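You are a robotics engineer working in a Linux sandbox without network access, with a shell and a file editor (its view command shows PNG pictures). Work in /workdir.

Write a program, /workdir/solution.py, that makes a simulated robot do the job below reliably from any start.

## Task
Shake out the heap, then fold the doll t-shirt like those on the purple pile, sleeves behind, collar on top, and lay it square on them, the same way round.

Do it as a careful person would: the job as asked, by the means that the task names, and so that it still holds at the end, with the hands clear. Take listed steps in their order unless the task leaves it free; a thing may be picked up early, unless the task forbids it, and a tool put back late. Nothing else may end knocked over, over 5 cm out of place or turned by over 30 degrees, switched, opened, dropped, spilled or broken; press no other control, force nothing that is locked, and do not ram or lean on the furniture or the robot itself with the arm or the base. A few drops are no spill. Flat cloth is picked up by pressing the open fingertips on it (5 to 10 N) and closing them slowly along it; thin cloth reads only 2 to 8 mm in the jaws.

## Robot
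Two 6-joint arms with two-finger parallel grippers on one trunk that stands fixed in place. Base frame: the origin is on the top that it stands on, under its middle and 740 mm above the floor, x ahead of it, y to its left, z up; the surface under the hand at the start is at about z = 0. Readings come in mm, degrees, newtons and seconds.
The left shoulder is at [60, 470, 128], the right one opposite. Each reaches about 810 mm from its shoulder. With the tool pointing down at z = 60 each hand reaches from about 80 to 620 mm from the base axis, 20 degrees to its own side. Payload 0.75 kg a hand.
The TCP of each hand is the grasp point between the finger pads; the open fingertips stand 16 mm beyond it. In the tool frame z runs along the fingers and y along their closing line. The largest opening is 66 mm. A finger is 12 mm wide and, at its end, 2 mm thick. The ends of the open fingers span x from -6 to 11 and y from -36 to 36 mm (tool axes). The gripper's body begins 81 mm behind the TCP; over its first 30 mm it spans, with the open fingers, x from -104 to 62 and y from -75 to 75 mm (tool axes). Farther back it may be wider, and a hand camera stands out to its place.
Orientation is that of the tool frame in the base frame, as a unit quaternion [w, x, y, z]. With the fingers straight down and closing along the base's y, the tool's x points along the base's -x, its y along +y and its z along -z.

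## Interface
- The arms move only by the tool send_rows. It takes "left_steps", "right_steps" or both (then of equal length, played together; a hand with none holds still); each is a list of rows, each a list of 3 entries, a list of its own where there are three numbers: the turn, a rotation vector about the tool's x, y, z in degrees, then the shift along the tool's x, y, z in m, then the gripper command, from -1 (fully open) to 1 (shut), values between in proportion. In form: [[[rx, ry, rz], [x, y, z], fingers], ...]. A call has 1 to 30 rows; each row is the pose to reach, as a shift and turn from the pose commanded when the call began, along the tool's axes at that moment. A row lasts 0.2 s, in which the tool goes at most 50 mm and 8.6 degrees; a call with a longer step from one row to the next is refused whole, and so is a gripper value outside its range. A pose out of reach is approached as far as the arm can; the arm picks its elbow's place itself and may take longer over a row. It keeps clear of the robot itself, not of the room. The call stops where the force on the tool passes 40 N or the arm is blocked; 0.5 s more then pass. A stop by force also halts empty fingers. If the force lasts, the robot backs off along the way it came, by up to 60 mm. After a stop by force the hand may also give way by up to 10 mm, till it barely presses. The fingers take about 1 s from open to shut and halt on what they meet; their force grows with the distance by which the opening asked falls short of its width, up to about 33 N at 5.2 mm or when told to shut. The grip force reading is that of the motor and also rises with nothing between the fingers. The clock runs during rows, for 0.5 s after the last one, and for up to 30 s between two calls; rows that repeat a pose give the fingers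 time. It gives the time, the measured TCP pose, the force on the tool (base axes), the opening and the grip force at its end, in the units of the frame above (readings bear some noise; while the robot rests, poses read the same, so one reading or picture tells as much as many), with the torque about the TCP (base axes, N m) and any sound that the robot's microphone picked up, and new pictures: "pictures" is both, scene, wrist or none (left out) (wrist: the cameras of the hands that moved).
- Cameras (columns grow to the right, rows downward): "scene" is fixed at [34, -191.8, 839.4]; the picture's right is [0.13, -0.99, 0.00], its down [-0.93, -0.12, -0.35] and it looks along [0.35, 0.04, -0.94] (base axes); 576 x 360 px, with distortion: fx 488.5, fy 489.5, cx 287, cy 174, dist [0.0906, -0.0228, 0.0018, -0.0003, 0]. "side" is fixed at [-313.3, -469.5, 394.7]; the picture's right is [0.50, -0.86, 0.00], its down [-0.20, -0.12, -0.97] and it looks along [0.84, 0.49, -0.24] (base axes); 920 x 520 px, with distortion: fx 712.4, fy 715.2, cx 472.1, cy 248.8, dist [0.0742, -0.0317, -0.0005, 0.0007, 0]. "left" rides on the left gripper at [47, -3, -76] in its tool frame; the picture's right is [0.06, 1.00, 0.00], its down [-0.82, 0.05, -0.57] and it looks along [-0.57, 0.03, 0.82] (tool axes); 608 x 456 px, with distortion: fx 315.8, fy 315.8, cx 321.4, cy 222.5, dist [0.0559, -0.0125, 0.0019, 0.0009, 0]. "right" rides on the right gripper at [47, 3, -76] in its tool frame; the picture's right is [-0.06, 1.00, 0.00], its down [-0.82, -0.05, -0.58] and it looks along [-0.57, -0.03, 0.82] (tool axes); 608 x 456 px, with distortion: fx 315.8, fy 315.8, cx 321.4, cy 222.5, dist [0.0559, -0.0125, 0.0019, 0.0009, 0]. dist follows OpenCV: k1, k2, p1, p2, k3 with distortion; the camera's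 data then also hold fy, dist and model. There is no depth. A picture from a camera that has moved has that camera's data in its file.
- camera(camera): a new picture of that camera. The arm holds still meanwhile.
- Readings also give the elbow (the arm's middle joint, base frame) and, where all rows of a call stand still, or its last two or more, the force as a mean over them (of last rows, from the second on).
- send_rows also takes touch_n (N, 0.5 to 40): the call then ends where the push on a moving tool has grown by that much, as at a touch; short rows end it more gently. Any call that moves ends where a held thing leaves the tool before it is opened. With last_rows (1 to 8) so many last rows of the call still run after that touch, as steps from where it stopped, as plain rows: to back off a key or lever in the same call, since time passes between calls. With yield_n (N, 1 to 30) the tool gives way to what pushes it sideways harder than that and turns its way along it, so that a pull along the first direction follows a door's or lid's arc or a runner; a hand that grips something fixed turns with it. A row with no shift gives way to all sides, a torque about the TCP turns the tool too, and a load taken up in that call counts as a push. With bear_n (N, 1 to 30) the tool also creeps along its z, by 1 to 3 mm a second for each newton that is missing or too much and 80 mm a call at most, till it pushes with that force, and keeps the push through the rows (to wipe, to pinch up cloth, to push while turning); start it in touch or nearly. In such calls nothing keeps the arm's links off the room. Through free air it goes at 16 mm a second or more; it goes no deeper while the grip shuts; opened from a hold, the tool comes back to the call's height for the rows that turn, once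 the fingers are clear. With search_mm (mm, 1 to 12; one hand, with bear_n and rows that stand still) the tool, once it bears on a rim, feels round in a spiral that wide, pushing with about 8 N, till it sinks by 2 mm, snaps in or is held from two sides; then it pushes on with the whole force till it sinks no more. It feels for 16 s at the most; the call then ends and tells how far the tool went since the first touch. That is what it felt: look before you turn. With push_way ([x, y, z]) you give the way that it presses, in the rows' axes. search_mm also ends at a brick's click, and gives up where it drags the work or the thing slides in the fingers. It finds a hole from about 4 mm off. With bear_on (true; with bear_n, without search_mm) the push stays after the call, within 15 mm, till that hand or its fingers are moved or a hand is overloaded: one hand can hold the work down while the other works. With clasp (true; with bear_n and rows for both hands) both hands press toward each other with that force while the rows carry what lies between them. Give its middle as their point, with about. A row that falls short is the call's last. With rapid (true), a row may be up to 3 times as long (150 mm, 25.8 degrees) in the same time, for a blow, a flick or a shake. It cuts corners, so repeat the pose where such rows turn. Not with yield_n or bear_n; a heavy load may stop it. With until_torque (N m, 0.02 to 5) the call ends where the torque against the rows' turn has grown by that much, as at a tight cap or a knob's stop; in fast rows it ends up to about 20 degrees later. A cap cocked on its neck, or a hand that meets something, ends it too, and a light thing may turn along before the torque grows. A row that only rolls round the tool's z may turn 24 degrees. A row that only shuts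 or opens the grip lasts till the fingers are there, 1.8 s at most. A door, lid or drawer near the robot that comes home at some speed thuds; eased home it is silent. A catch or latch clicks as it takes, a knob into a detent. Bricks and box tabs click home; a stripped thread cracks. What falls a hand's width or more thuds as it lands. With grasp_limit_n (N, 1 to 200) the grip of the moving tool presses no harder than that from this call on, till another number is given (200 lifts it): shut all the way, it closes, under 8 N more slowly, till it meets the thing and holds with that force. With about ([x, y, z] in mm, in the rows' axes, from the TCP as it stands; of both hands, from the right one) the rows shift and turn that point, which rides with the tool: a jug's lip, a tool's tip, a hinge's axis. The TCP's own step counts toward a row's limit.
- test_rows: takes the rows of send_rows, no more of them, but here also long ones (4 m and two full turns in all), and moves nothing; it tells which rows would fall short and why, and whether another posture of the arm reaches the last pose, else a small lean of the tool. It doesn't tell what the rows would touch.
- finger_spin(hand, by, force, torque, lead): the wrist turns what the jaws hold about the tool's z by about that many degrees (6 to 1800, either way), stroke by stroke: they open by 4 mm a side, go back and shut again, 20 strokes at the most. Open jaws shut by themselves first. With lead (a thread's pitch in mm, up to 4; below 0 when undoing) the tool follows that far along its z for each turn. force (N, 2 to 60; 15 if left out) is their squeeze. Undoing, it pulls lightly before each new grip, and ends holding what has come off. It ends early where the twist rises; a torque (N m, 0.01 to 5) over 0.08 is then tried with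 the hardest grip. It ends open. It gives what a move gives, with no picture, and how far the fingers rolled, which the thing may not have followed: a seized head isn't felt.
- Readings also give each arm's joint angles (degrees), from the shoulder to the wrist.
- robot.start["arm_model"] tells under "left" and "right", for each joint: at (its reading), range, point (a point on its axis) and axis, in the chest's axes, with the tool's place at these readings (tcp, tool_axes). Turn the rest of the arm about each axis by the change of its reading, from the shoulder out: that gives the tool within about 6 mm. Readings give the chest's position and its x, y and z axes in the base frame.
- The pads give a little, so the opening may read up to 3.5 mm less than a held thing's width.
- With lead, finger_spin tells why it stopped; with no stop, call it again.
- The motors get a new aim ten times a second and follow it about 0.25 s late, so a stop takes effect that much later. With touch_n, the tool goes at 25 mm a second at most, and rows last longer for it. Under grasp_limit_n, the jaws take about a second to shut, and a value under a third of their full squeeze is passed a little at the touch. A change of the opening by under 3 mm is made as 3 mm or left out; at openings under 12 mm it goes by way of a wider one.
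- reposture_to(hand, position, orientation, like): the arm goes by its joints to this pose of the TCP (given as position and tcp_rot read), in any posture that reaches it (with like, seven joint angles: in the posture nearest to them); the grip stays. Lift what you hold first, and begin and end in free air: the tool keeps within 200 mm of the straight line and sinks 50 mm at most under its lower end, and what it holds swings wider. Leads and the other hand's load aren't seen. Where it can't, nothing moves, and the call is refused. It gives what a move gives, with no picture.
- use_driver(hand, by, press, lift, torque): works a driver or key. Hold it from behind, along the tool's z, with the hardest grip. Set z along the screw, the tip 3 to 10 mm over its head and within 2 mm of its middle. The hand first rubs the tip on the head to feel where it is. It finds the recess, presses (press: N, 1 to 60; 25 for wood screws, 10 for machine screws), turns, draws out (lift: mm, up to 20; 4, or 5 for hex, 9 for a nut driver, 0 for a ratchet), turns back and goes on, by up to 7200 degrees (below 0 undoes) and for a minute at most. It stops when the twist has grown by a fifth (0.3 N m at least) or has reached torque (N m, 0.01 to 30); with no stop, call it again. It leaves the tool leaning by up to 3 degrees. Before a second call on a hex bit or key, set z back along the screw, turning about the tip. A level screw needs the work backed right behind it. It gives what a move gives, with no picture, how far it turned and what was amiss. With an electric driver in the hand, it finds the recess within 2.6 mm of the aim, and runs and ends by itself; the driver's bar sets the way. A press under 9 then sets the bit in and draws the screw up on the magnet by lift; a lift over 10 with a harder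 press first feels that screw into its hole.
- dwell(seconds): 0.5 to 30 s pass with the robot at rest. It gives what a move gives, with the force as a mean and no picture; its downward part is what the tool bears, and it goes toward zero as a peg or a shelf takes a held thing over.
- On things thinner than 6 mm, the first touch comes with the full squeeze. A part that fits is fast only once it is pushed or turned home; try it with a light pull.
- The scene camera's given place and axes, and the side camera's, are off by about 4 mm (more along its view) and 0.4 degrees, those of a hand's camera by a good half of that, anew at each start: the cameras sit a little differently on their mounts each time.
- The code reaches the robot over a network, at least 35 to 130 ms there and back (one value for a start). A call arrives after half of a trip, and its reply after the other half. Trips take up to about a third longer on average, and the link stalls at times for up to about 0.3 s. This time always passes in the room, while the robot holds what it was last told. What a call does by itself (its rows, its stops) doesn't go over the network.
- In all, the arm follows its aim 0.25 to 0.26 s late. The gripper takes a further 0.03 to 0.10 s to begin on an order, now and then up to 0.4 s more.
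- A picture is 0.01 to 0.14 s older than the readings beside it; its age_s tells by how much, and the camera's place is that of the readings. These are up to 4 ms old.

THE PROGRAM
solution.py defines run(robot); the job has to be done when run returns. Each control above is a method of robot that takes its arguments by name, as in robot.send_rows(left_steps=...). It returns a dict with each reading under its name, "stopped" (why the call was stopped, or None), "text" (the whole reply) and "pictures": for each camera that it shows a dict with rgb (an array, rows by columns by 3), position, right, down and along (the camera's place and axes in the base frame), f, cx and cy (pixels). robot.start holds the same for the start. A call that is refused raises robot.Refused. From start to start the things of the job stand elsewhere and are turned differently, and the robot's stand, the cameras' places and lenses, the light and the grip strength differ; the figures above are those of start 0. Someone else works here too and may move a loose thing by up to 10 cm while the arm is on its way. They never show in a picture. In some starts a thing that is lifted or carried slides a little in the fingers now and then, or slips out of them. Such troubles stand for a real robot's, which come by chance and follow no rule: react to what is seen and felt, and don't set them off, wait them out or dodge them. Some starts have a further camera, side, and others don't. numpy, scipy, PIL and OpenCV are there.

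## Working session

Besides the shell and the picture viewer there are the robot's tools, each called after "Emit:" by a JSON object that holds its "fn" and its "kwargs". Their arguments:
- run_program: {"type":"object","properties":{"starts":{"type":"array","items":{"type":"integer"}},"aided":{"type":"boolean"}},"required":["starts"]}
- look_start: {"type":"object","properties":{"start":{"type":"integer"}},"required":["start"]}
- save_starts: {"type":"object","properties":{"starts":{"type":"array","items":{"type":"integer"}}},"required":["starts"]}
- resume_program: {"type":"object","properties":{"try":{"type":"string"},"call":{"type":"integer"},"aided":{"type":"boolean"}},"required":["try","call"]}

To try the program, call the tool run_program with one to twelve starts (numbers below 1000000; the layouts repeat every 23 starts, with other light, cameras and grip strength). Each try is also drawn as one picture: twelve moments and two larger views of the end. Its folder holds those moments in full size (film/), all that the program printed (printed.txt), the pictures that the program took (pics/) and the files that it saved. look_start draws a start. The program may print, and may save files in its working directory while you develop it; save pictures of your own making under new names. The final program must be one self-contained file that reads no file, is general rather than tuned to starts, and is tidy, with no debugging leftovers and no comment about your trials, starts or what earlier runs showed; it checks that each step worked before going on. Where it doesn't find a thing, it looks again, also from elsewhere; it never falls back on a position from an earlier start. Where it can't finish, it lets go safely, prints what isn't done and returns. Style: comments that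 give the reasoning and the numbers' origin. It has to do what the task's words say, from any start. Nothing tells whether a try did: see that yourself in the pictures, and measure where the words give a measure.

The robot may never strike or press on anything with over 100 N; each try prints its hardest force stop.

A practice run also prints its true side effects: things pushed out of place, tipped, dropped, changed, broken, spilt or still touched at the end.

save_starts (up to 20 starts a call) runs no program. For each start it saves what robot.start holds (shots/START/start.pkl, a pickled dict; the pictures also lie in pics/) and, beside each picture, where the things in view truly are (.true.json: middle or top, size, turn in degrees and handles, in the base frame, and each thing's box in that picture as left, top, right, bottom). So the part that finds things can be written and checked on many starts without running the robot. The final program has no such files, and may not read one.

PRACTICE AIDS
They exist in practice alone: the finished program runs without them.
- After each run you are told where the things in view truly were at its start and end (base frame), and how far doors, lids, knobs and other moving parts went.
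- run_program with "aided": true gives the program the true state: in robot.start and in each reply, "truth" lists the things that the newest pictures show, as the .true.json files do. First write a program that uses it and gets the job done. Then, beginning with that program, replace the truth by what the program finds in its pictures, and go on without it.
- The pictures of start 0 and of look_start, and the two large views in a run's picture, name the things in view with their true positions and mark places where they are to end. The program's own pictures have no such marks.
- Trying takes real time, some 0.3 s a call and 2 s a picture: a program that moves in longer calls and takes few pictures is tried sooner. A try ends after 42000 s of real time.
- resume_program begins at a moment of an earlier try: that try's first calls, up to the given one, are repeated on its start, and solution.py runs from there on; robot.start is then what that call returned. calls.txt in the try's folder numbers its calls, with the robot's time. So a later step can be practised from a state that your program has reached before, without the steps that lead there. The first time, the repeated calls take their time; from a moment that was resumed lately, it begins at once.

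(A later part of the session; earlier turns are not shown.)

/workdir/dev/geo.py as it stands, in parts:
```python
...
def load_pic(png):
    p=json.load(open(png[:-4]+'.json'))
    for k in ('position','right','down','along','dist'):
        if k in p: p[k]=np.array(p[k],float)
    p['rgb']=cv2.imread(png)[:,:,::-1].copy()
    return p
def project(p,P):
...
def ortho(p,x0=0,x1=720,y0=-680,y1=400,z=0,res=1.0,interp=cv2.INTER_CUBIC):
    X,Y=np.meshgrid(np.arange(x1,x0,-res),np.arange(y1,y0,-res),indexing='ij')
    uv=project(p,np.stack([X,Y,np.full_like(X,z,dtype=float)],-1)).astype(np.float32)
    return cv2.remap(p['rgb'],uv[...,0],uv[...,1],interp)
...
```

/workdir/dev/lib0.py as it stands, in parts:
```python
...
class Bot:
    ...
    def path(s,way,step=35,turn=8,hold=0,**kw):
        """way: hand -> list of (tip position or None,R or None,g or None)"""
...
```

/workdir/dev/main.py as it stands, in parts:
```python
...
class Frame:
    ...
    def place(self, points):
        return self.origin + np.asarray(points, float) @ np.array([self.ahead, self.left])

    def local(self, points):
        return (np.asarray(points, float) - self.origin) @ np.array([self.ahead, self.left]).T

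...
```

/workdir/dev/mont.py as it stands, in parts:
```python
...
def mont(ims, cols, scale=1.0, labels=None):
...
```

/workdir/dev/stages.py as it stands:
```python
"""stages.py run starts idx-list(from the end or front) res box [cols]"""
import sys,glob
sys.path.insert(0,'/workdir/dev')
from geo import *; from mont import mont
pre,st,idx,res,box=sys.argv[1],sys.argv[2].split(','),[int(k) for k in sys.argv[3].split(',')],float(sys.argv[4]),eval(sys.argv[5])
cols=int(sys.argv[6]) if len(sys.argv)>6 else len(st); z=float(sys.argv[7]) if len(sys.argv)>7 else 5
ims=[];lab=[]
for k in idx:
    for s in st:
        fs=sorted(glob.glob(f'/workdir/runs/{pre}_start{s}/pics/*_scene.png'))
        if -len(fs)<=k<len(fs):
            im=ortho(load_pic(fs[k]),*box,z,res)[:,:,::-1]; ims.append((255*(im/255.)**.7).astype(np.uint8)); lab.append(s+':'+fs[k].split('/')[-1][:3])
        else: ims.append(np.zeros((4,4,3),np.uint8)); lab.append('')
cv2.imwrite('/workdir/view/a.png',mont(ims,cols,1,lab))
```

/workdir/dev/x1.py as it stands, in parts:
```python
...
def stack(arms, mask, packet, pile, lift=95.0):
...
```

Emit:
{"fn": "run_program", "kwargs": {"starts": [15,25,134,152,100,101,103,105,108,109,110,112], "aided": true}}

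```text
start 15: the program ran to its end; ended at 154 s after 76 calls; force stops 0; side effects: doll pile was pushed out of place; picture: runs/031_start15/film.png
truly, at the start (base frame, mm): purple doll t-shirt middle [316.0, -135.0, 21.0], its own corners (two of the hem, then the upper outer ends) [[288.0, -232.0, 2.0], [329.0, -199.0, 21.0], [432.0, -175.0, 3.0], [247.0, -63.0, 1.0]], the middle of its top edge [407.0, -131.0, 8.0], 27% lying open; folded doll t-shirt middle [336.0, -401.0, 30.0], turned -84.0 degrees; scrap tray middle [235.0, 200.0, 11.0], turned -86.0 degrees; folded doll t-shirt middle [346.0, -393.0, 10.0], turned -86.0 degrees; blue eye middle [314.0, 317.0, 64.0], turned -90.0 degrees; eye clamp middle [301.0, 335.0, 58.0], turned -90.0 degrees; blue eye middle [314.0, 353.0, 64.0], turned -90.0 degrees
truly, at the end (base frame, mm): purple doll t-shirt middle [495.0, -48.0, 10.0], its own corners (two of the hem, then the upper outer ends) [[324.0, -85.0, 2.0], [345.0, -113.0, 1.0], [566.0, -18.0, 1.0], [581.0, -38.0, 5.0]], the middle of its top edge [643.0, -9.0, 10.0], 47% lying open; blue eye middle [314.0, 353.0, 64.0], turned -90.0 degrees; eye clamp middle [301.0, 335.0, 58.0], turned -90.0 degrees; blue eye middle [314.0, 317.0, 64.0], turned -90.0 degrees; folded doll t-shirt middle [261.0, -406.0, 30.0], turned -73.0 degrees; folded doll t-shirt middle [267.0, -395.0, 10.0], turned -76.0 degrees; scrap tray middle [235.0, 200.0, 11.0], turned -86.0 degrees; leaflet middle [589.0, 335.0, 133.0], turned -90.0 degrees
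Not done: the pile is not to be seen

start 25: the program ran to its end; ended at 251 s after 123 calls; force stops 0; side effects: none; picture: runs/031_start25/film.png
truly, at the start (base frame, mm): purple doll t-shirt middle [373.0, -123.0, 21.0], its own corners (two of the hem, then the upper outer ends) [[323.0, -210.0, 2.0], [371.0, -188.0, 21.0], [477.0, -189.0, 3.0], [323.0, -37.0, 1.0]], the middle of its top edge [463.0, -140.0, 8.0], 27% lying open; folded doll t-shirt middle [263.0, -432.0, 30.0], turned -84.0 degrees; folded doll t-shirt middle [273.0, -425.0, 10.0], turned -86.0 degrees; scrap tray middle [235.0, 200.0, 11.0], turned -86.0 degrees
truly, at the end (base frame, mm): purple doll t-shirt middle [264.0, -426.0, 53.0], its own corners (two of the hem, then the upper outer ends) [[305.0, -397.0, 51.0], [321.0, -428.0, 46.0], [327.0, -431.0, 47.0], [298.0, -399.0, 54.0]], the middle of its top edge [362.0, -406.0, 35.0], 31% lying open; folded doll t-shirt middle [269.0, -432.0, 30.0], turned -85.0 degrees; folded doll t-shirt middle [281.0, -429.0, 10.0], turned -86.0 degrees

start 134: the program ran to its end; ended at 215 s after 95 calls; force stops 0; side effects: none; picture: runs/031_start134/film.png
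truly, at the start (base frame, mm): purple doll t-shirt middle [358.0, -210.0, 21.0], its own corners (two of the hem, then the upper outer ends) [[308.0, -297.0, 2.0], [356.0, -275.0, 21.0], [462.0, -276.0, 3.0], [309.0, -123.0, 1.0]], the middle of its top edge [448.0, -227.0, 8.0], 27% lying open; blue eye middle [314.0, 353.0, 64.0], turned -90.0 degrees; blue eye middle [314.0, 317.0, 64.0], turned -90.0 degrees; leaflet middle [589.0, 335.0, 133.0], turned -90.0 degrees; scrap tray middle [235.0, 200.0, 11.0], turned -86.0 degrees; folded doll t-shirt middle [444.0, -480.0, 30.0], turned -62.0 degrees; folded doll t-shirt middle [449.0, -470.0, 10.0], turned -65.0 degrees
truly, at the end (base frame, mm): purple doll t-shirt middle [438.0, -479.0, 52.0], its own corners (two of the hem, then the upper outer ends) [[478.0, -395.0, 46.0], [494.0, -501.0, 51.0], [502.0, -453.0, 41.0], [480.0, -494.0, 56.0]], the middle of its top edge [522.0, -426.0, 37.0], 32% lying open; blue eye middle [314.0, 353.0, 64.0], turned -90.0 degrees; blue eye middle [314.0, 317.0, 64.0], turned -90.0 degrees; scrap tray middle [235.0, 200.0, 11.0], turned -86.0 degrees; leaflet middle [589.0, 335.0, 133.0], turned -90.0 degrees; folded doll t-shirt middle [434.0, -462.0, 30.0], turned -65.0 degrees; folded doll t-shirt middle [451.0, -451.0, 10.0], turned -64.0 degrees

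start 152: the program ran to its end; ended at 186 s after 90 calls; force stops 1, the hardest at 40 N; side effects: doll pile was pushed out of place; picture: runs/031_start152/film.png
truly, at the start (base frame, mm): purple doll t-shirt middle [361.0, -126.0, 21.0], its own corners (two of the hem, then the upper outer ends) [[334.0, -223.0, 2.0], [375.0, -190.0, 21.0], [477.0, -165.0, 3.0], [291.0, -55.0, 1.0]], the middle of its top edge [452.0, -121.0, 8.0], 27% lying open; blue eye middle [314.0, 353.0, 64.0], turned -90.0 degrees; blue eye middle [314.0, 317.0, 64.0], turned -90.0 degrees; leaflet middle [589.0, 335.0, 133.0], turned -90.0 degrees; folded doll t-shirt middle [405.0, -473.0, 30.0], turned -120.0 degrees; scrap tray middle [235.0, 200.0, 11.0], turned -86.0 degrees; folded doll t-shirt middle [413.0, -474.0, 10.0], turned -123.0 degrees
truly, at the end (base frame, mm): purple doll t-shirt middle [244.0, -135.0, 54.0], its own corners (two of the hem, then the upper outer ends) [[339.0, -97.0, 37.0], [299.0, -184.0, 50.0], [301.0, -115.0, 56.0], [265.0, -91.0, 59.0]], the middle of its top edge [326.0, -100.0, 53.0], 29% lying open; blue eye middle [314.0, 353.0, 64.0], turned -90.0 degrees; blue eye middle [314.0, 317.0, 64.0], turned -90.0 degrees; scrap tray middle [235.0, 200.0, 11.0], turned -86.0 degrees; leaflet middle [588.0, 338.0, 133.0], turned -90.0 degrees; folded doll t-shirt middle [236.0, -125.0, 30.0], turned -80.0 degrees; folded doll t-shirt middle [239.0, -120.0, 10.0], turned -78.0 degrees
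Not done: a move was stopped: stopped in row 5 (right hand): the force on the tool passed its limit at 40 N (the readings are from after the stop); the commanded pose is now the measured one

start 100: the program ran to its end; ended at 148 s after 61 calls; force stops 0; side effects: doll pile was pushed out of place; picture: runs/031_start100/film.png
truly, at the start (base frame, mm): purple doll t-shirt middle [363.0, -123.0, 21.0], its own corners (two of the hem, then the upper outer ends) [[305.0, -205.0, 2.0], [355.0, -188.0, 21.0], [460.0, -198.0, 3.0], [321.0, -32.0, 1.0]], the middle of its top edge [451.0, -148.0, 8.0], 26% lying open; folded doll t-shirt middle [375.0, -488.0, 30.0], turned -107.0 degrees; folded doll t-shirt middle [383.0, -494.0, 10.0], turned -110.0 degrees; scrap tray middle [235.0, 200.0, 11.0], turned -86.0 degrees
truly, at the end (base frame, mm): purple doll t-shirt middle [475.0, -30.0, 8.0], its own corners (two of the hem, then the upper outer ends) [[291.0, -75.0, 4.0], [327.0, -105.0, 2.0], [560.0, -3.0, 1.0], [521.0, 42.0, 1.0]], the middle of its top edge [618.0, 30.0, 16.0], 47% lying open; scrap tray middle [235.0, 200.0, 11.0], turned -86.0 degrees; leaflet middle [588.0, 342.0, 133.0], turned -90.0 degrees; folded doll t-shirt middle [205.0, -138.0, 30.0], turned -67.0 degrees; folded doll t-shirt middle [208.0, -133.0, 10.0], turned -70.0 degrees
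Not done: the two hands cannot both reach the shirt

start 101: the program ran to its end; ended at 110 s after 46 calls; force stops 0; side effects: none; picture: runs/031_start101/film.png
truly, at the start (base frame, mm): purple doll t-shirt middle [370.0, -113.0, 21.0], its own corners (two of the hem, then the upper outer ends) [[319.0, -199.0, 2.0], [368.0, -178.0, 21.0], [473.0, -180.0, 3.0], [321.0, -26.0, 1.0]], the middle of its top edge [460.0, -131.0, 8.0], 27% lying open; folded doll t-shirt middle [410.0, -411.0, 30.0], turned -61.0 degrees; blue eye middle [314.0, 353.0, 64.0], turned -90.0 degrees; folded doll t-shirt middle [415.0, -401.0, 10.0], turned -64.0 degrees; blue eye middle [314.0, 317.0, 64.0], turned -90.0 degrees; leaflet middle [589.0, 335.0, 133.0], turned -90.0 degrees; scrap tray middle [235.0, 200.0, 11.0], turned -86.0 degrees
truly, at the end (base frame, mm): purple doll t-shirt middle [483.0, -51.0, 9.0], its own corners (two of the hem, then the upper outer ends) [[303.0, -90.0, 3.0], [319.0, -92.0, 2.0], [553.0, 9.0, 1.0], [558.0, -36.0, 12.0]], the middle of its top edge [636.0, -20.0, 18.0], 45% lying open; blue eye middle [314.0, 353.0, 64.0], turned -90.0 degrees; blue eye middle [314.0, 317.0, 64.0], turned -90.0 degrees; folded doll t-shirt middle [410.0, -411.0, 30.0], turned -61.0 degrees; folded doll t-shirt middle [415.0, -401.0, 10.0], turned -64.0 degrees; scrap tray middle [235.0, 200.0, 11.0], turned -86.0 degrees; leaflet middle [589.0, 335.0, 133.0], turned -90.0 degrees
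Not done: the strip came apart

start 103: the program ran to its end; ended at 247 s after 113 calls; force stops 1, the hardest at 40 N; side effects: none; picture: runs/031_start103/film.png
truly, at the start (base frame, mm): purple doll t-shirt middle [390.0, -195.0, 21.0], its own corners (two of the hem, then the upper outer ends) [[303.0, -243.0, 2.0], [355.0, -249.0, 21.0], [445.0, -305.0, 3.0], [393.0, -95.0, 1.0]], the middle of its top edge [459.0, -256.0, 8.0], 26% lying open; scrap tray middle [285.0, 200.0, 11.0], turned -86.0 degrees; folded doll t-shirt middle [390.0, -464.0, 30.0], turned -111.0 degrees; folded doll t-shirt middle [399.0, -469.0, 10.0], turned -114.0 degrees
truly, at the end (base frame, mm): purple doll t-shirt middle [386.0, -473.0, 53.0], its own corners (two of the hem, then the upper outer ends) [[459.0, -447.0, 54.0], [427.0, -548.0, 40.0], [418.0, -510.0, 45.0], [418.0, -498.0, 59.0]], the middle of its top edge [478.0, -487.0, 40.0], 30% lying open; blue eye middle [364.0, 317.0, 64.0], turned -90.0 degrees; folded doll t-shirt middle [394.0, -448.0, 30.0], turned -102.0 degrees; folded doll t-shirt middle [395.0, -462.0, 10.0], turned -103.0 degrees; scrap tray middle [285.0, 200.0, 11.0], turned -86.0 degrees; leaflet middle [639.0, 335.0, 133.0], turned -90.0 degrees
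Not done: a move was stopped: stopped in row 4 (right hand): the force on the tool passed its limit at 40 N (the readings are from after the stop); the commanded pose is now the measured one

start 105: the program ran to its end; ended at 191 s after 85 calls; force stops 0; side effects: doll pile was pushed out of place; picture: runs/031_start105/film.png
truly, at the start (base frame, mm): purple doll t-shirt middle [307.0, -136.0, 21.0], its own corners (two of the hem, then the upper outer ends) [[258.0, -223.0, 2.0], [306.0, -201.0, 21.0], [411.0, -202.0, 3.0], [257.0, -50.0, 1.0]], the middle of its top edge [397.0, -153.0, 8.0], 26% lying open; scrap tray middle [235.0, 200.0, 11.0], turned -86.0 degrees; folded doll t-shirt middle [430.0, -455.0, 30.0], turned -65.0 degrees; folded doll t-shirt middle [436.0, -443.0, 10.0], turned -67.0 degrees
truly, at the end (base frame, mm): purple doll t-shirt middle [502.0, -53.0, 8.0], its own corners (two of the hem, then the upper outer ends) [[319.0, -101.0, 2.0], [350.0, -87.0, 1.0], [579.0, -10.0, 1.0], [583.0, -34.0, 8.0]], the middle of its top edge [645.0, -2.0, 6.0], 48% lying open; blue eye middle [314.0, 317.0, 64.0], turned -90.0 degrees; scrap tray middle [235.0, 200.0, 11.0], turned -86.0 degrees; leaflet middle [589.0, 335.0, 133.0], turned -90.0 degrees; folded doll t-shirt middle [223.0, -171.0, 30.0], turned -71.0 degrees; folded doll t-shirt middle [229.0, -167.0, 10.0], turned -70.0 degrees
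Not done: the two hands cannot both reach the shirt

start 108: the program ran to its end; ended at 226 s after 104 calls; force stops 0; side effects: doll pile was pushed out of place; picture: runs/031_start108/film.png
truly, at the start (base frame, mm): purple doll t-shirt middle [380.0, -126.0, 21.0], its own corners (two of the hem, then the upper outer ends) [[356.0, -224.0, 2.0], [396.0, -190.0, 21.0], [498.0, -162.0, 3.0], [308.0, -57.0, 1.0]], the middle of its top edge [471.0, -118.0, 8.0], 26% lying open; scrap tray middle [235.0, 200.0, 11.0], turned -86.0 degrees; folded doll t-shirt middle [386.0, -427.0, 30.0], turned -117.0 degrees; folded doll t-shirt middle [394.0, -429.0, 10.0], turned -120.0 degrees; blue eye middle [314.0, 317.0, 64.0], turned -90.0 degrees
truly, at the end (base frame, mm): purple doll t-shirt middle [173.0, -261.0, 52.0], its own corners (two of the hem, then the upper outer ends) [[219.0, -214.0, 33.0], [189.0, -352.0, 58.0], [176.0, -255.0, 26.0], [211.0, -265.0, 26.0]], the middle of its top edge [182.0, -253.0, 21.0], 26% lying open; blue eye middle [314.0, 353.0, 64.0], turned -90.0 degrees; blue eye middle [314.0, 317.0, 64.0], turned -90.0 degrees; scrap tray middle [235.0, 200.0, 11.0], turned -86.0 degrees; leaflet middle [589.0, 335.0, 133.0], turned -90.0 degrees; folded doll t-shirt middle [148.0, -278.0, 10.0], turned -106.0 degrees; folded doll t-shirt middle [110.0, -250.0, 35.0], turned -106.0 degrees
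Not done: a move was stopped: out of reach

start 109: the program ran to its end; ended at 159 s after 68 calls; force stops 0; side effects: doll pile was pushed out of place; picture: runs/031_start109/film.png
truly, at the start (base frame, mm): purple doll t-shirt middle [285.0, -181.0, 21.0], its own corners (two of the hem, then the upper outer ends) [[215.0, -253.0, 2.0], [266.0, -244.0, 21.0], [368.0, -272.0, 3.0], [258.0, -85.0, 1.0]], the middle of its top edge [368.0, -220.0, 8.0], 27% lying open; folded doll t-shirt middle [312.0, -421.0, 30.0], turned -98.0 degrees; blue eye middle [314.0, 353.0, 64.0], turned -90.0 degrees; folded doll t-shirt middle [320.0, -426.0, 10.0], turned -101.0 degrees; blue eye middle [314.0, 317.0, 64.0], turned -90.0 degrees; leaflet middle [589.0, 335.0, 133.0], turned -90.0 degrees; scrap tray middle [235.0, 200.0, 11.0], turned -86.0 degrees
truly, at the end (base frame, mm): purple doll t-shirt middle [472.0, -26.0, 10.0], its own corners (two of the hem, then the upper outer ends) [[304.0, -40.0, 2.0], [334.0, -95.0, 1.0], [550.0, 34.0, 1.0], [543.0, 1.0, 5.0]], the middle of its top edge [599.0, 38.0, 2.0], 46% lying open; blue eye middle [314.0, 353.0, 64.0], turned -90.0 degrees; blue eye middle [314.0, 317.0, 64.0], turned -90.0 degrees; scrap tray middle [235.0, 200.0, 11.0], turned -86.0 degrees; leaflet middle [589.0, 335.0, 133.0], turned -90.0 degrees; folded doll t-shirt middle [228.0, -150.0, 30.0], turned -75.0 degrees; folded doll t-shirt middle [233.0, -146.0, 10.0], turned -76.0 degrees
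Not done: a move was stopped: stopped in row 4 (right hand): the held thing left the tool; the commanded pose is now the measured one

start 110: the program ran to its end; ended at 163 s after 71 calls; force stops 0; side effects: doll pile was pushed out of place; picture: runs/031_start110/film.png
truly, at the start (base frame, mm): purple doll t-shirt middle [368.0, -197.0, 21.0], its own corners (two of the hem, then the upper outer ends) [[308.0, -277.0, 2.0], [358.0, -261.0, 21.0], [463.0, -275.0, 3.0], [329.0, -105.0, 1.0]], the middle of its top edge [455.0, -224.0, 8.0], 26% lying open; blue eye middle [314.0, 353.0, 64.0], turned -90.0 degrees; blue eye middle [314.0, 317.0, 64.0], turned -90.0 degrees; leaflet middle [589.0, 335.0, 133.0], turned -90.0 degrees; folded doll t-shirt middle [418.0, -426.0, 30.0], turned -80.0 degrees; folded doll t-shirt middle [427.0, -415.0, 10.0], turned -83.0 degrees; scrap tray middle [235.0, 200.0, 11.0], turned -86.0 degrees
truly, at the end (base frame, mm): purple doll t-shirt middle [504.0, -62.0, 9.0], its own corners (two of the hem, then the upper outer ends) [[325.0, -67.0, 2.0], [341.0, -105.0, 2.0], [589.0, -130.0, 6.0], [585.0, -28.0, 1.0]], the middle of its top edge [652.0, -29.0, 3.0], 49% lying open; blue eye middle [314.0, 353.0, 64.0], turned -90.0 degrees; blue eye middle [314.0, 317.0, 64.0], turned -90.0 degrees; scrap tray middle [235.0, 200.0, 11.0], turned -86.0 degrees; leaflet middle [589.0, 335.0, 133.0], turned -90.0 degrees; folded doll t-shirt middle [215.0, -125.0, 30.0], turned -76.0 degrees; folded doll t-shirt middle [221.0, -120.0, 10.0], turned -76.0 degrees
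Not done: the two hands cannot both reach the shirt

start 112: the program ran to its end; ended at 212 s after 101 calls; force stops 0; side effects: none; picture: runs/031_start112/film.png
truly, at the start (base frame, mm): purple doll t-shirt middle [371.0, -115.0, 21.0], its own corners (two of the hem, then the upper outer ends) [[328.0, -205.0, 2.0], [374.0, -180.0, 21.0], [479.0, -174.0, 3.0], [316.0, -32.0, 1.0]], the middle of its top edge [462.0, -126.0, 8.0], 27% lying open; blue eye middle [314.0, 353.0, 64.0], turned -90.0 degrees; blue eye middle [314.0, 317.0, 64.0], turned -90.0 degrees; leaflet middle [589.0, 335.0, 133.0], turned -90.0 degrees; folded doll t-shirt middle [371.0, -375.0, 30.0], turned -110.0 degrees; folded doll t-shirt middle [379.0, -380.0, 10.0], turned -113.0 degrees; scrap tray middle [235.0, 200.0, 11.0], turned -86.0 degrees
truly, at the end (base frame, mm): purple doll t-shirt middle [366.0, -386.0, 52.0], its own corners (two of the hem, then the upper outer ends) [[454.0, -377.0, 48.0], [396.0, -463.0, 48.0], [420.0, -458.0, 46.0], [416.0, -390.0, 46.0]], the middle of its top edge [448.0, -419.0, 42.0], 32% lying open; blue eye middle [314.0, 353.0, 64.0], turned -90.0 degrees; blue eye middle [314.0, 317.0, 64.0], turned -90.0 degrees; scrap tray middle [235.0, 200.0, 11.0], turned -86.0 degrees; leaflet middle [589.0, 335.0, 133.0], turned -90.0 degrees; folded doll t-shirt middle [373.0, -377.0, 30.0], turned -116.0 degrees; folded doll t-shirt middle [372.0, -387.0, 10.0], turned -115.0 degrees
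```

```bash
cd /workdir; python3 dev/stages.py 031 15,25,134,152,100,101,103,105,108,109,110,112 -1 2.6 "(40,700,-640,160)" 6 20; for s in 15 25 134 152 100 101 103 105 108 109 110 112; do echo "== $s: $(grep -E 'HIGH|HALT|BROUGHT|MID' runs/031_start$s/log.txt | cut -c1-70 | tr '\n' ';')"; done
```

```text
== 15: HALT the pile is not to be seen;
== 25: BROUGHT 1 [ 9 -8  2] 146.6;HIGH 125.0;MID [-6 -1  0] 2.1;BROUGHT 6 [11  2  6] 249.6;
== 134: BROUGHT 2 [-4  6  3] 156.6;HIGH 125.0;MID [-11  -0  -5] 2.1;BROUGHT 2 [-5  7 -6] 212.5;
== 152: BROUGHT 3 [ 15 -10  -4] 151.8;HIGH 125.0;MID [-3 -3 -3] 2.0;HALT a move was stopped: stopped in row 5 (right hand): the force on t;
== 100: BROUGHT 2 [-4  0  0] 144.1;HALT the two hands cannot both reach the shirt;
== 101: HALT the strip came apart;
== 103: BROUGHT 4 [ 9 11  8] 172.5;HIGH 125.0;MID [-17   4  -5] 2.0;HALT a move was stopped: stopped in row 4 (right hand): the force on t;
== 105: BROUGHT 5 [11 -2 -5] 186.0;HALT the two hands cannot both reach the shirt;
== 108: BROUGHT 3 [-10   1  -4] 147.6;HIGH 150.0;MID [-43  14   3] 6.6;HALT a move was stopped: out of reach;
== 109: BROUGHT 2 [  4 -12  -4] 136.2;HIGH 150.0;HALT a move was stopped: stopped in row 4 (right hand): the held thing;
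== 110: BROUGHT 3 [-11  -1   0] 159.6;HALT the two hands cannot both reach the shirt;
== 112: BROUGHT 4 [ 6  2 -6] 157.8;HIGH 150.0;MID [-1  0 -1] 2.1;BROUGHT 2 [-2 -5  2] 210.4;
```

View /workdir/view/a.png

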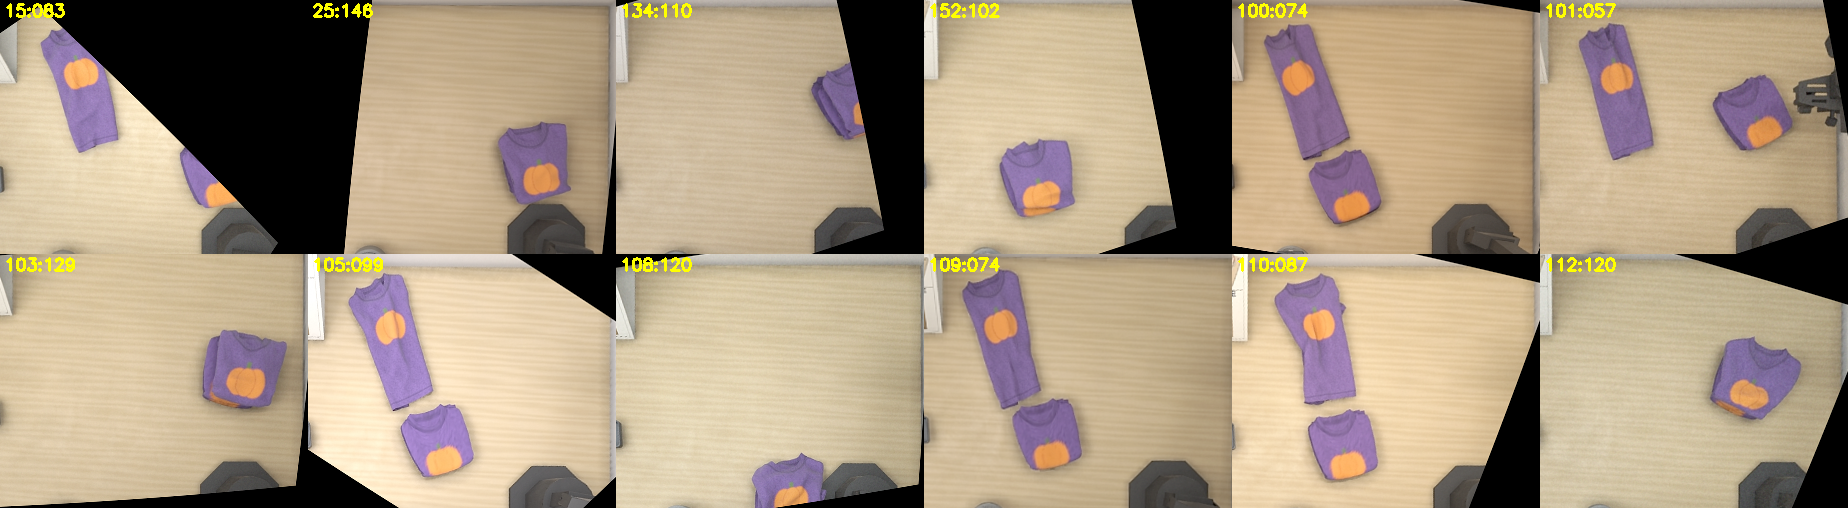

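```bash
cd /workdir && cat > dev/looks.py <<'E'
"""looks.py run starts which res : scene pictures that belong to the LOOK lines (k-th 'lying'), in table axes"""
import sys,glob,re
sys.path.insert(0,'/workdir/dev')
from geo import *; from mont import mont
run,st,idx=sys.argv[1],sys.argv[2].split(','),[int(k) for k in sys.argv[3].split(',')]
res=float(sys.argv[4]); box=eval(sys.argv[5]); cols=int(sys.argv[6])
ims=[];lab=[]
for k in idx:
  for s in st:
    fs=sorted(glob.glob(f'/workdir/runs/{run}_start{s}/pics/*_scene.png'))
    if k<len(fs):
        im=ortho(load_pic(fs[k]),*box,5,res)[:,:,::-1]; ims.append((255*(im/255.)**.7).astype(np.uint8)); lab.append(s+':'+fs[k].split('/')[-1][:3])
    else: ims.append(np.zeros((4,4,3),np.uint8)); lab.append('')
cv2.imwrite('/workdir/view/a.png',mont(ims,cols,1,lab))
E
python3 dev/stages.py 031 15,25,134,152,100,101,103,105,108,109,110,112 3,4,5,6 2.9 "(90,570,-290,160)" 12 5; for s in 100 101 105 110 109; do echo "== $s"; grep -E '^lying|from|widest|^pinch|^tucked|^slid' runs/031_start$s/log.txt | cut -c1-130; done
```

```text
== 100
pinch t=15.4 | l [321 -66   3] e=[  5 -11   7] w=4.1 | r [ 458 -182    2] e=[ 2 -2  7] w=4.4
lying [374 114] 76.0 1.9 | [317 -98] 78.0 2.2 | 75.1 218.9
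slid t=47.7 | l [378  79   4] e=[11 -7  7] w=61.4 | r [ 292 -201    6] e=[3 5 7] w=61.8
lying [373 110] 80.1 1.5 | [ 288 -228] 77.1 2.0 | 75.9 347.7
pinch t=66.0 | l [445  34   1] e=[ 8 -5  7] w=5.2 | r [ 344 -234    2] e=[2 2 7] w=4.1
 from left [-40 -91]
 from right [-333  -64]
tucked t=71.6 | l [435  40  12] e=[ 5 -1 -4] w=3.0 | r [ 321 -234   16] e=[-7 -1  0] w=3.7
lying [385  96] 79.9 1.6 | [ 284 -230] 73.9 2.3 | 72.8 341.3
 widest 90.1
pinch t=87.4 | l [311  68   1] e=[11  1  7] w=4.4 | r [ 216 -207    2] e=[3 1 7] w=4.1
 from left [-38  67]
 from right [-329   70]
tucked t=92.9 | l [335  67  19] e=[8 1 3] w=4.1 | r [ 231 -217   19] e=[ 0 -3  3] w=3.7
lying [407  82] 68.8 5.0 | [ 286 -234] 78.8 3.9 | 69.0 338.2
 widest 73.9
slid t=110.9 | l [587 -11  17] e=[-2 -3  7] w=30.0 | r [385 -80   3] e=[ 2 -1  7] w=30.0
lying [634  35] 23.0 4.0 | [320 -91] 30.0 4.3 | 21.8 338.2
== 101
pinch t=14.8 | l [317 -48   6] e=[ 3 -9  7] w=4.8 | r [ 471 -160    1] e=[ 6 -4  7] w=4.8
lying [363 121] 77.0 2.2 | [309 -99] 79.0 2.9 | 76.3 226.4
slid t=47.2 | l [361  89   8] e=[ 5 -4  7] w=62.4 | r [ 290 -185    5] e=[ 5 11  7] w=61.4
lying [361 121] 78.3 2.0 | [ 279 -221] 77.3 2.6 | 76.6 351.2
pinch t=60.2 | l [432  44   4] e=[ 3 -7  7] w=4.8 | r [ 345 -235    2] e=[6 2 7] w=4.5
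 from left [-45 -85]
 from right [-336  -67]
tucked t=65.7 | l [421  49  11] e=[ 3 -2 -5] w=4.2 | r [ 327 -234   18] e=[-2  0  2] w=4.2
lying [373 108] 77.6 2.0 | [ 278 -225] 77.6 5.2 | 74.1 346.2
 widest 69.6
pinch t=80.4 | l [303  71   4] e=[10 -3  7] w=4.2 | r [ 221 -205    3] e=[7 2 7] w=4.5
 from left [-42  66]
 from right [-331   67]
tucked t=85.9 | l [328  65  19] e=[ 8 -4  3] w=3.8 | r [ 238 -211   19] e=[2 1 3] w=4.5
lying [375  93] 84.1 5.0 | [ 286 -236] 73.1 6.4 | 74.8 341.1
 widest 71.7
slid t=103.6 | l [589 -14  17] e=[-1 -5  7] w=29.8 | r [384 -80   4] e=[ 1 -1  7] w=29.4
lying [634   8] 21.0 4.8 | [302 -75] 20.0 7.1 | 13.9 342.3
== 105
pinch t=19.2 | l [250 -78   4] e=[ 3 -9  7] w=3.9 | r [ 399 -174    0] e=[-2  6  7] w=3.9
lying [368  88] 71.0 2.2 | [ 284 -115] 72.0 2.3 | 67.6 220.0
slid t=50.8 | l [364  57  13] e=[ 7 -6  7] w=61.6 | r [ 245 -207    7] e=[ 4 12  7] w=61.6
lying [370  85] 69.6 2.0 | [ 230 -234] 68.6 2.5 | 66.4 349.1
pinch t=64.8 | l [432   2   7] e=[  5 -10   7] w=3.4 | r [ 299 -231    3] e=[1 8 7] w=4.2
 from left [-44 -90]
 from right [-330  -61]
tucked t=70.3 | l [418   3  15] e=[ 0 -8 -1] w=3.1 | r [ 276 -223   17] e=[-7  4  1] w=4.2
lying [375  69] 71.4 2.6 | [ 225 -236] 68.4 3.4 | 63.8 339.5
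 widest 82.8
pinch t=86.2 | l [291  48   4] e=[ 4 -8  7] w=4.2 | r [ 172 -176    5] e=[1 7 7] w=4.2
 from left [-50  67]
 from right [-322   74]
tucked t=91.7 | l [311  35  17] e=[ 4 -8  1] w=3.9 | r [ 183 -186   17] e=[-2  0  1] w=3.9
lying [376  60] 73.8 3.6 | [ 211 -241] 64.8 6.4 | 61.3 343.6
 widest 64.5
slid t=109.1 | l [587 -19  20] e=[ -2 -11   7] w=30.0 | r [376 -72   4] e=[-7  7  7] w=29.7
lying [640   1] 29.0 2.4 | [ 328 -129] 27.0 6.5 | 22.5 338.4
== 110
pinch t=20.0 | l [ 321 -117    2] e=[ 0 -6  7] w=0.4 | r [ 460 -247    3] e=[2 2 7] w=3.7
pinch t=26.4 | l [ 334 -107    2] e=[ 8 -3  7] w=5.7
lying [367  72] 75.0 1.7 | [ 307 -125] 76.0 2.8 | 73.1 205.5
slid t=58.6 | l [363  38   7] e=[ 4 -7  7] w=62.3 | r [ 280 -237    9] e=[9 7 7] w=62.3
lying [365  72] 75.1 1.9 | [ 274 -260] 78.1 3.0 | 74.7 343.7
pinch t=71.7 | l [440   6   2] e=[ -2 -13   7] w=2.9 | r [ 350 -254    3] e=[7 4 7] w=3.1
 from left [-54 -81]
 from right [-326  -70]
tucked t=77.2 | l [423   5  10] e=[-3 -7 -6] w=2.9 | r [ 332 -255   18] e=[-1 -2  2] w=2.9
lying [377  56] 69.7 2.8 | [ 262 -266] 72.7 4.5 | 70.3 342.0
 widest 82.5
pinch t=92.0 | l [290  35   2] e=[ -5 -14   7] w=4.0 | r [ 214 -225    5] e=[7 6 7] w=4.2
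 from left [-55  72]
 from right [-323   68]
tucked t=97.4 | l [307  20  18] e=[  1 -13   2] w=3.7 | r [ 234 -232   18] e=[6 1 2] w=3.7
lying [367  52] 76.3 2.5 | [ 260 -265] 71.3 5.7 | 71.3 334.0
 widest 81.9
slid t=115.3 | l [579 -29   8] e=[-10 -21   7] w=29.9 | r [385 -77   6] e=[2 2 7] w=29.9
lying [644 -26] 17.0 2.1 | [324 -99] 12.0 4.9 | 12.9 328.6
== 109
pinch t=14.0 | l [ 251 -107    4] e=[-2 -8  7] w=4.0 | r [ 366 -251    2] e=[2 1 7] w=3.7
lying [376  82] 75.0 2.6 | [ 307 -111] 76.0 2.9 | 70.3 205.9
slid t=46.2 | l [372  54  10] e=[ 5 -2  7] w=61.4 | r [ 273 -220    6] e=[8 9 7] w=61.4
lying [371  81] 78.3 2.3 | [ 262 -251] 74.3 3.1 | 71.9 349.4
pinch t=59.8 | l [439  15   5] e=[ 3 -4  7] w=4.0 | r [ 327 -243    2] e=[5 5 7] w=4.3
 from left [-39 -85]
 from right [-331  -67]
tucked t=65.3 | l [424  24  12] e=[ 0  1 -4] w=3.7 | r [ 308 -241   17] e=[-3  0  1] w=4.0
lying [383  71] 76.9 2.6 | [ 263 -254] 71.9 3.7 | 69.7 346.9
 widest 84.2
pinch t=81.7 | l [305  61   3] e=[ 5 -1  7] w=4.0 | r [ 204 -207    4] e=[6 5 7] w=4.7
 from left [-43  64]
 from right [-330   69]
tucked t=87.2 | l [327  59  18] e=[6 0 2] w=3.7 | r [ 220 -216   18] e=[ 3 -1  2] w=4.0
lying [396  63] 72.7 2.6 | [ 272 -265] 68.7 6.4 | 69.3 350.8
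 widest 72.6
slid t=104.9 | l [587 -13  19] e=[-3 -4  7] w=29.8 | r [384 -78   5] e=[1 2 7] w=29.8
lying [649   6] 24.0 2.4 | [ 330 -111] 25.0 6.9 | 20.0 339.9
pinch t=150.8 | l [457   8  12] e=[2 0 7] w=6.2 | r [493 -99   4] e=[8 2 7] w=4.7
```

View /workdir/view/a.png

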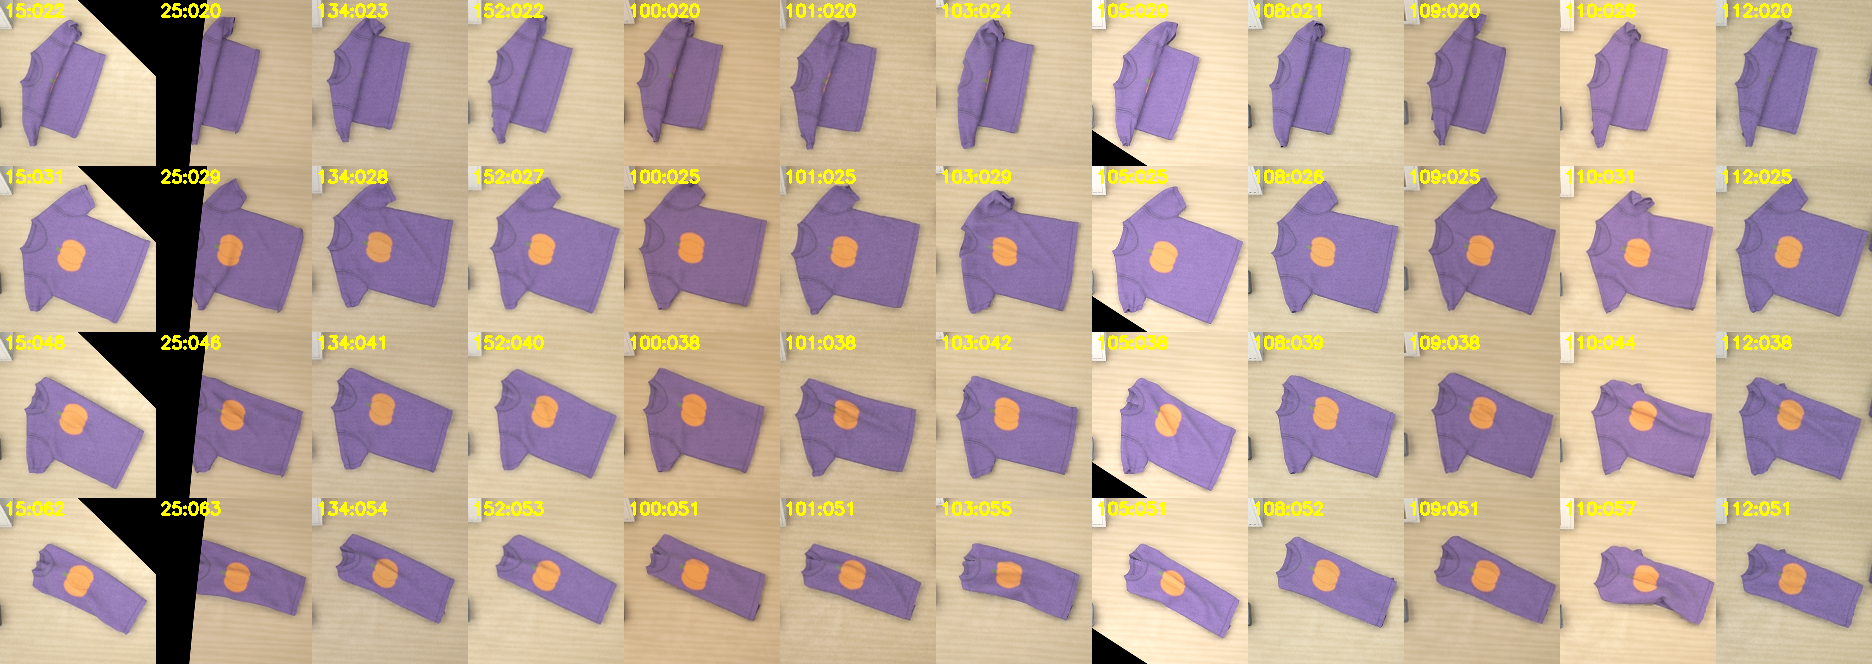

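```bash
cd /workdir && cat > dev/cmp.py <<'E'
"""cmp.py 'run:start:idx,...' cols res : scene pictures in the shirt's own axes (collar up), with +-80 lines"""
import sys,glob
sys.path.insert(0,'/workdir/dev')
from geo import *; from mont import mont
from fake import S
items=sys.argv[1].split(','); cols=int(sys.argv[2]); res=float(sys.argv[3]); W=float(sys.argv[4]) if len(sys.argv)>4 else 120
ims=[];lab=[]
for it in items:
    run,s,k=it.split(':'); pic=load_pic(sorted(glob.glob(f'/workdir/runs/{run}_start{s}/pics/*_scene.png'))[int(k)])
    v=S['View'](pic,6.); G=S['GRID']; m=[b for b in S['purple_things'](v) if G[b].mean(0)[1]>-230][0]; P=G[m]; c=P.mean(0)
    w,e=np.linalg.eigh(np.cov(P.T)); d=e[:,1]*np.sign(e[:,1]@[1,1]); F=S['Frame'](c,S['heading'](d))
    a,b=np.meshgrid(np.arange(200,-200,-res),np.arange(W,-W,-res),indexing='ij')
    uv=project(pic,np.dstack([F.place(np.stack([a,b],-1)),np.full(a.shape,6.)])).astype(np.float32)
    im=cv2.remap(pic['rgb'],uv[...,0],uv[...,1],cv2.INTER_CUBIC)[:,:,::-1]; im=(255*(im/255.)**.7).astype(np.uint8).copy()
    for y in (-80,80): im[::6,int((W-y)/res)]=(0,255,0)
    L=F.local(P); print(it,[int(np.ptp(L[np.abs(L[:,0]-x)<6,1])) for x in (120,60,0,-60,-120,-155) if (np.abs(L[:,0]-x)<6).any()],end='; ')
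    ims.append(im); lab.append(it)
cv2.imwrite('/workdir/view/a.png',mont(ims,cols,1,lab))
E
ls runs/026_start0/pics/*scene.png | xargs -n1 basename | tr '\n' ' '; python3 dev/cmp.py 026:0:5,026:1:5,026:2:5,026:3:5,026:6:5,026:7:5,026:10:5,026:12:5,031:15:6,031:134:6,031:152:6,031:100:6,031:101:6,031:105:6,031:109:6,031:112:6 8 1.1; echo; grep -n "def tuck" -A32 dev/x8.py
```

```text
000_scene.png 002_scene.png 020_scene.png 025_scene.png 038_scene.png 052_scene.png 058_scene.png 066_scene.png 084_scene.png 092_scene.png 026:0:5 [152, 152, 158, 158, 161, 164]; 026:1:5 [158, 146, 144, 139, 130, 125]; 026:2:5 [159, 147, 145, 143, 145, 145]; 026:3:5 [139, 136, 135, 131, 122, 120]; 026:6:5 [167, 155, 148, 151, 156, 155]; 026:7:5 [170, 154, 145, 140, 133, 130]; 026:10:5 [148, 143, 147, 154, 155, 155]; 026:12:5 [153, 148, 148, 149, 147, 146]; 031:15:6 [137, 132, 129, 122, 122, 114]; 031:134:6 [136, 134, 135, 137, 136, 134]; 031:152:6 [135, 134, 135, 132, 127, 126]; 031:100:6 [123, 125, 128, 130, 134, 131]; 031:101:6 [124, 120, 123, 122, 119, 113]; 031:105:6 [144, 129, 124, 124, 123, 119]; 031:109:6 [145, 136, 133, 129, 124, 120]; 031:112:6 [144, 140, 137, 138, 134, 131]; 
58:def tuck(arms, mask, shirt, length, side, lines, top):
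59-    depth, out = depth_map(mask), side * shirt.left
60-    spots = {'left': (-42.0, lines[0]), 'right': (18.0 - length, lines[1])}
61-    offsets = take(arms, mask, choose({hand: grasp_options(hand, depth, shirt.place([v, side * u]), shirt.angle + 90, 0.0, 40.0, 36.0, None, shirt.angle - turn)
62-                                       for (hand, (v, u)), turn in zip(spots.items(), (180.0, 0.0))}))
63-    ways = {}
64-    for hand, apart in zip(HANDS, (3.0, -3.0 - max(0.0, LENGTH - length))):
65-        pose = arms.pose[hand]
66-        v, u = shirt.local(arms.measured(hand).tip[:2] - offsets[hand]); log(' from', hand, v, u)
67-        ways[hand] = [pose.but(tip=at(shirt.place([v + apart, u + side * du]) + offsets[hand], z), lean=pose.lean - roll * out)
68-                      for du, z, roll in ((-30, 40, 0), (-0.9 * top, 0.85 * top, 10), (-top - 10, top, 25), (-0.85 * top, 0.85 * top, 30), (-52, 55, 40), (-24, 24, 45), (-16, 16, 45))]
69-    carry(arms, {hand: way[:3] for hand, way in ways.items()}, step=25)
70-    carry(arms, {hand: way[3:] for hand, way in ways.items()}, step=20); rep(arms, 'tucked')
71-    slip_off(arms, {hand: out for hand in HANDS})
72-
73-
74-def slide_strip(arms, shirt, goal):
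75-    frames = [shirt.toward(goal, part) for part in np.linspace(0.0, 1.0, 22)]
76-    press_and_slide(arms, {hand: [Pose(at(frame.place([v, 0.0]), z), frame.angle + turn, UPRIGHT, 30.0) for frame in frames]
77-                           for hand, v, z, turn in (('left', -62.0, 18.0, -90.0), ('right', -280.0, 12.0, 90.0))}, 5.0); rep(arms, 'turned')
78-
79-
80-def snap(arms):
81-    if 'side' in arms.robot.start['pictures']: arms.picture('side')
82-
83-
84-def slide_pile(arms, route, top, force):
85-    frames = [route[0]]
86-    for a, b in zip(route, route[1:]):
87-        count = int(max(np.linalg.norm(b.origin - a.origin) / 18.0, abs(wrap(b.angle - a.angle)) / 4.0)) + 1
88-        frames += [a.toward(b, (k + 1) / count) for k in range(count)]
89-    poses = [Pose(at(frame.origin, top + 10.0), frame.angle, UPRIGHT, 66.0) for frame in frames]
90-    arms.move({'right': [poses[0].shifted(STILL, 80.0), poses[0]]})
```

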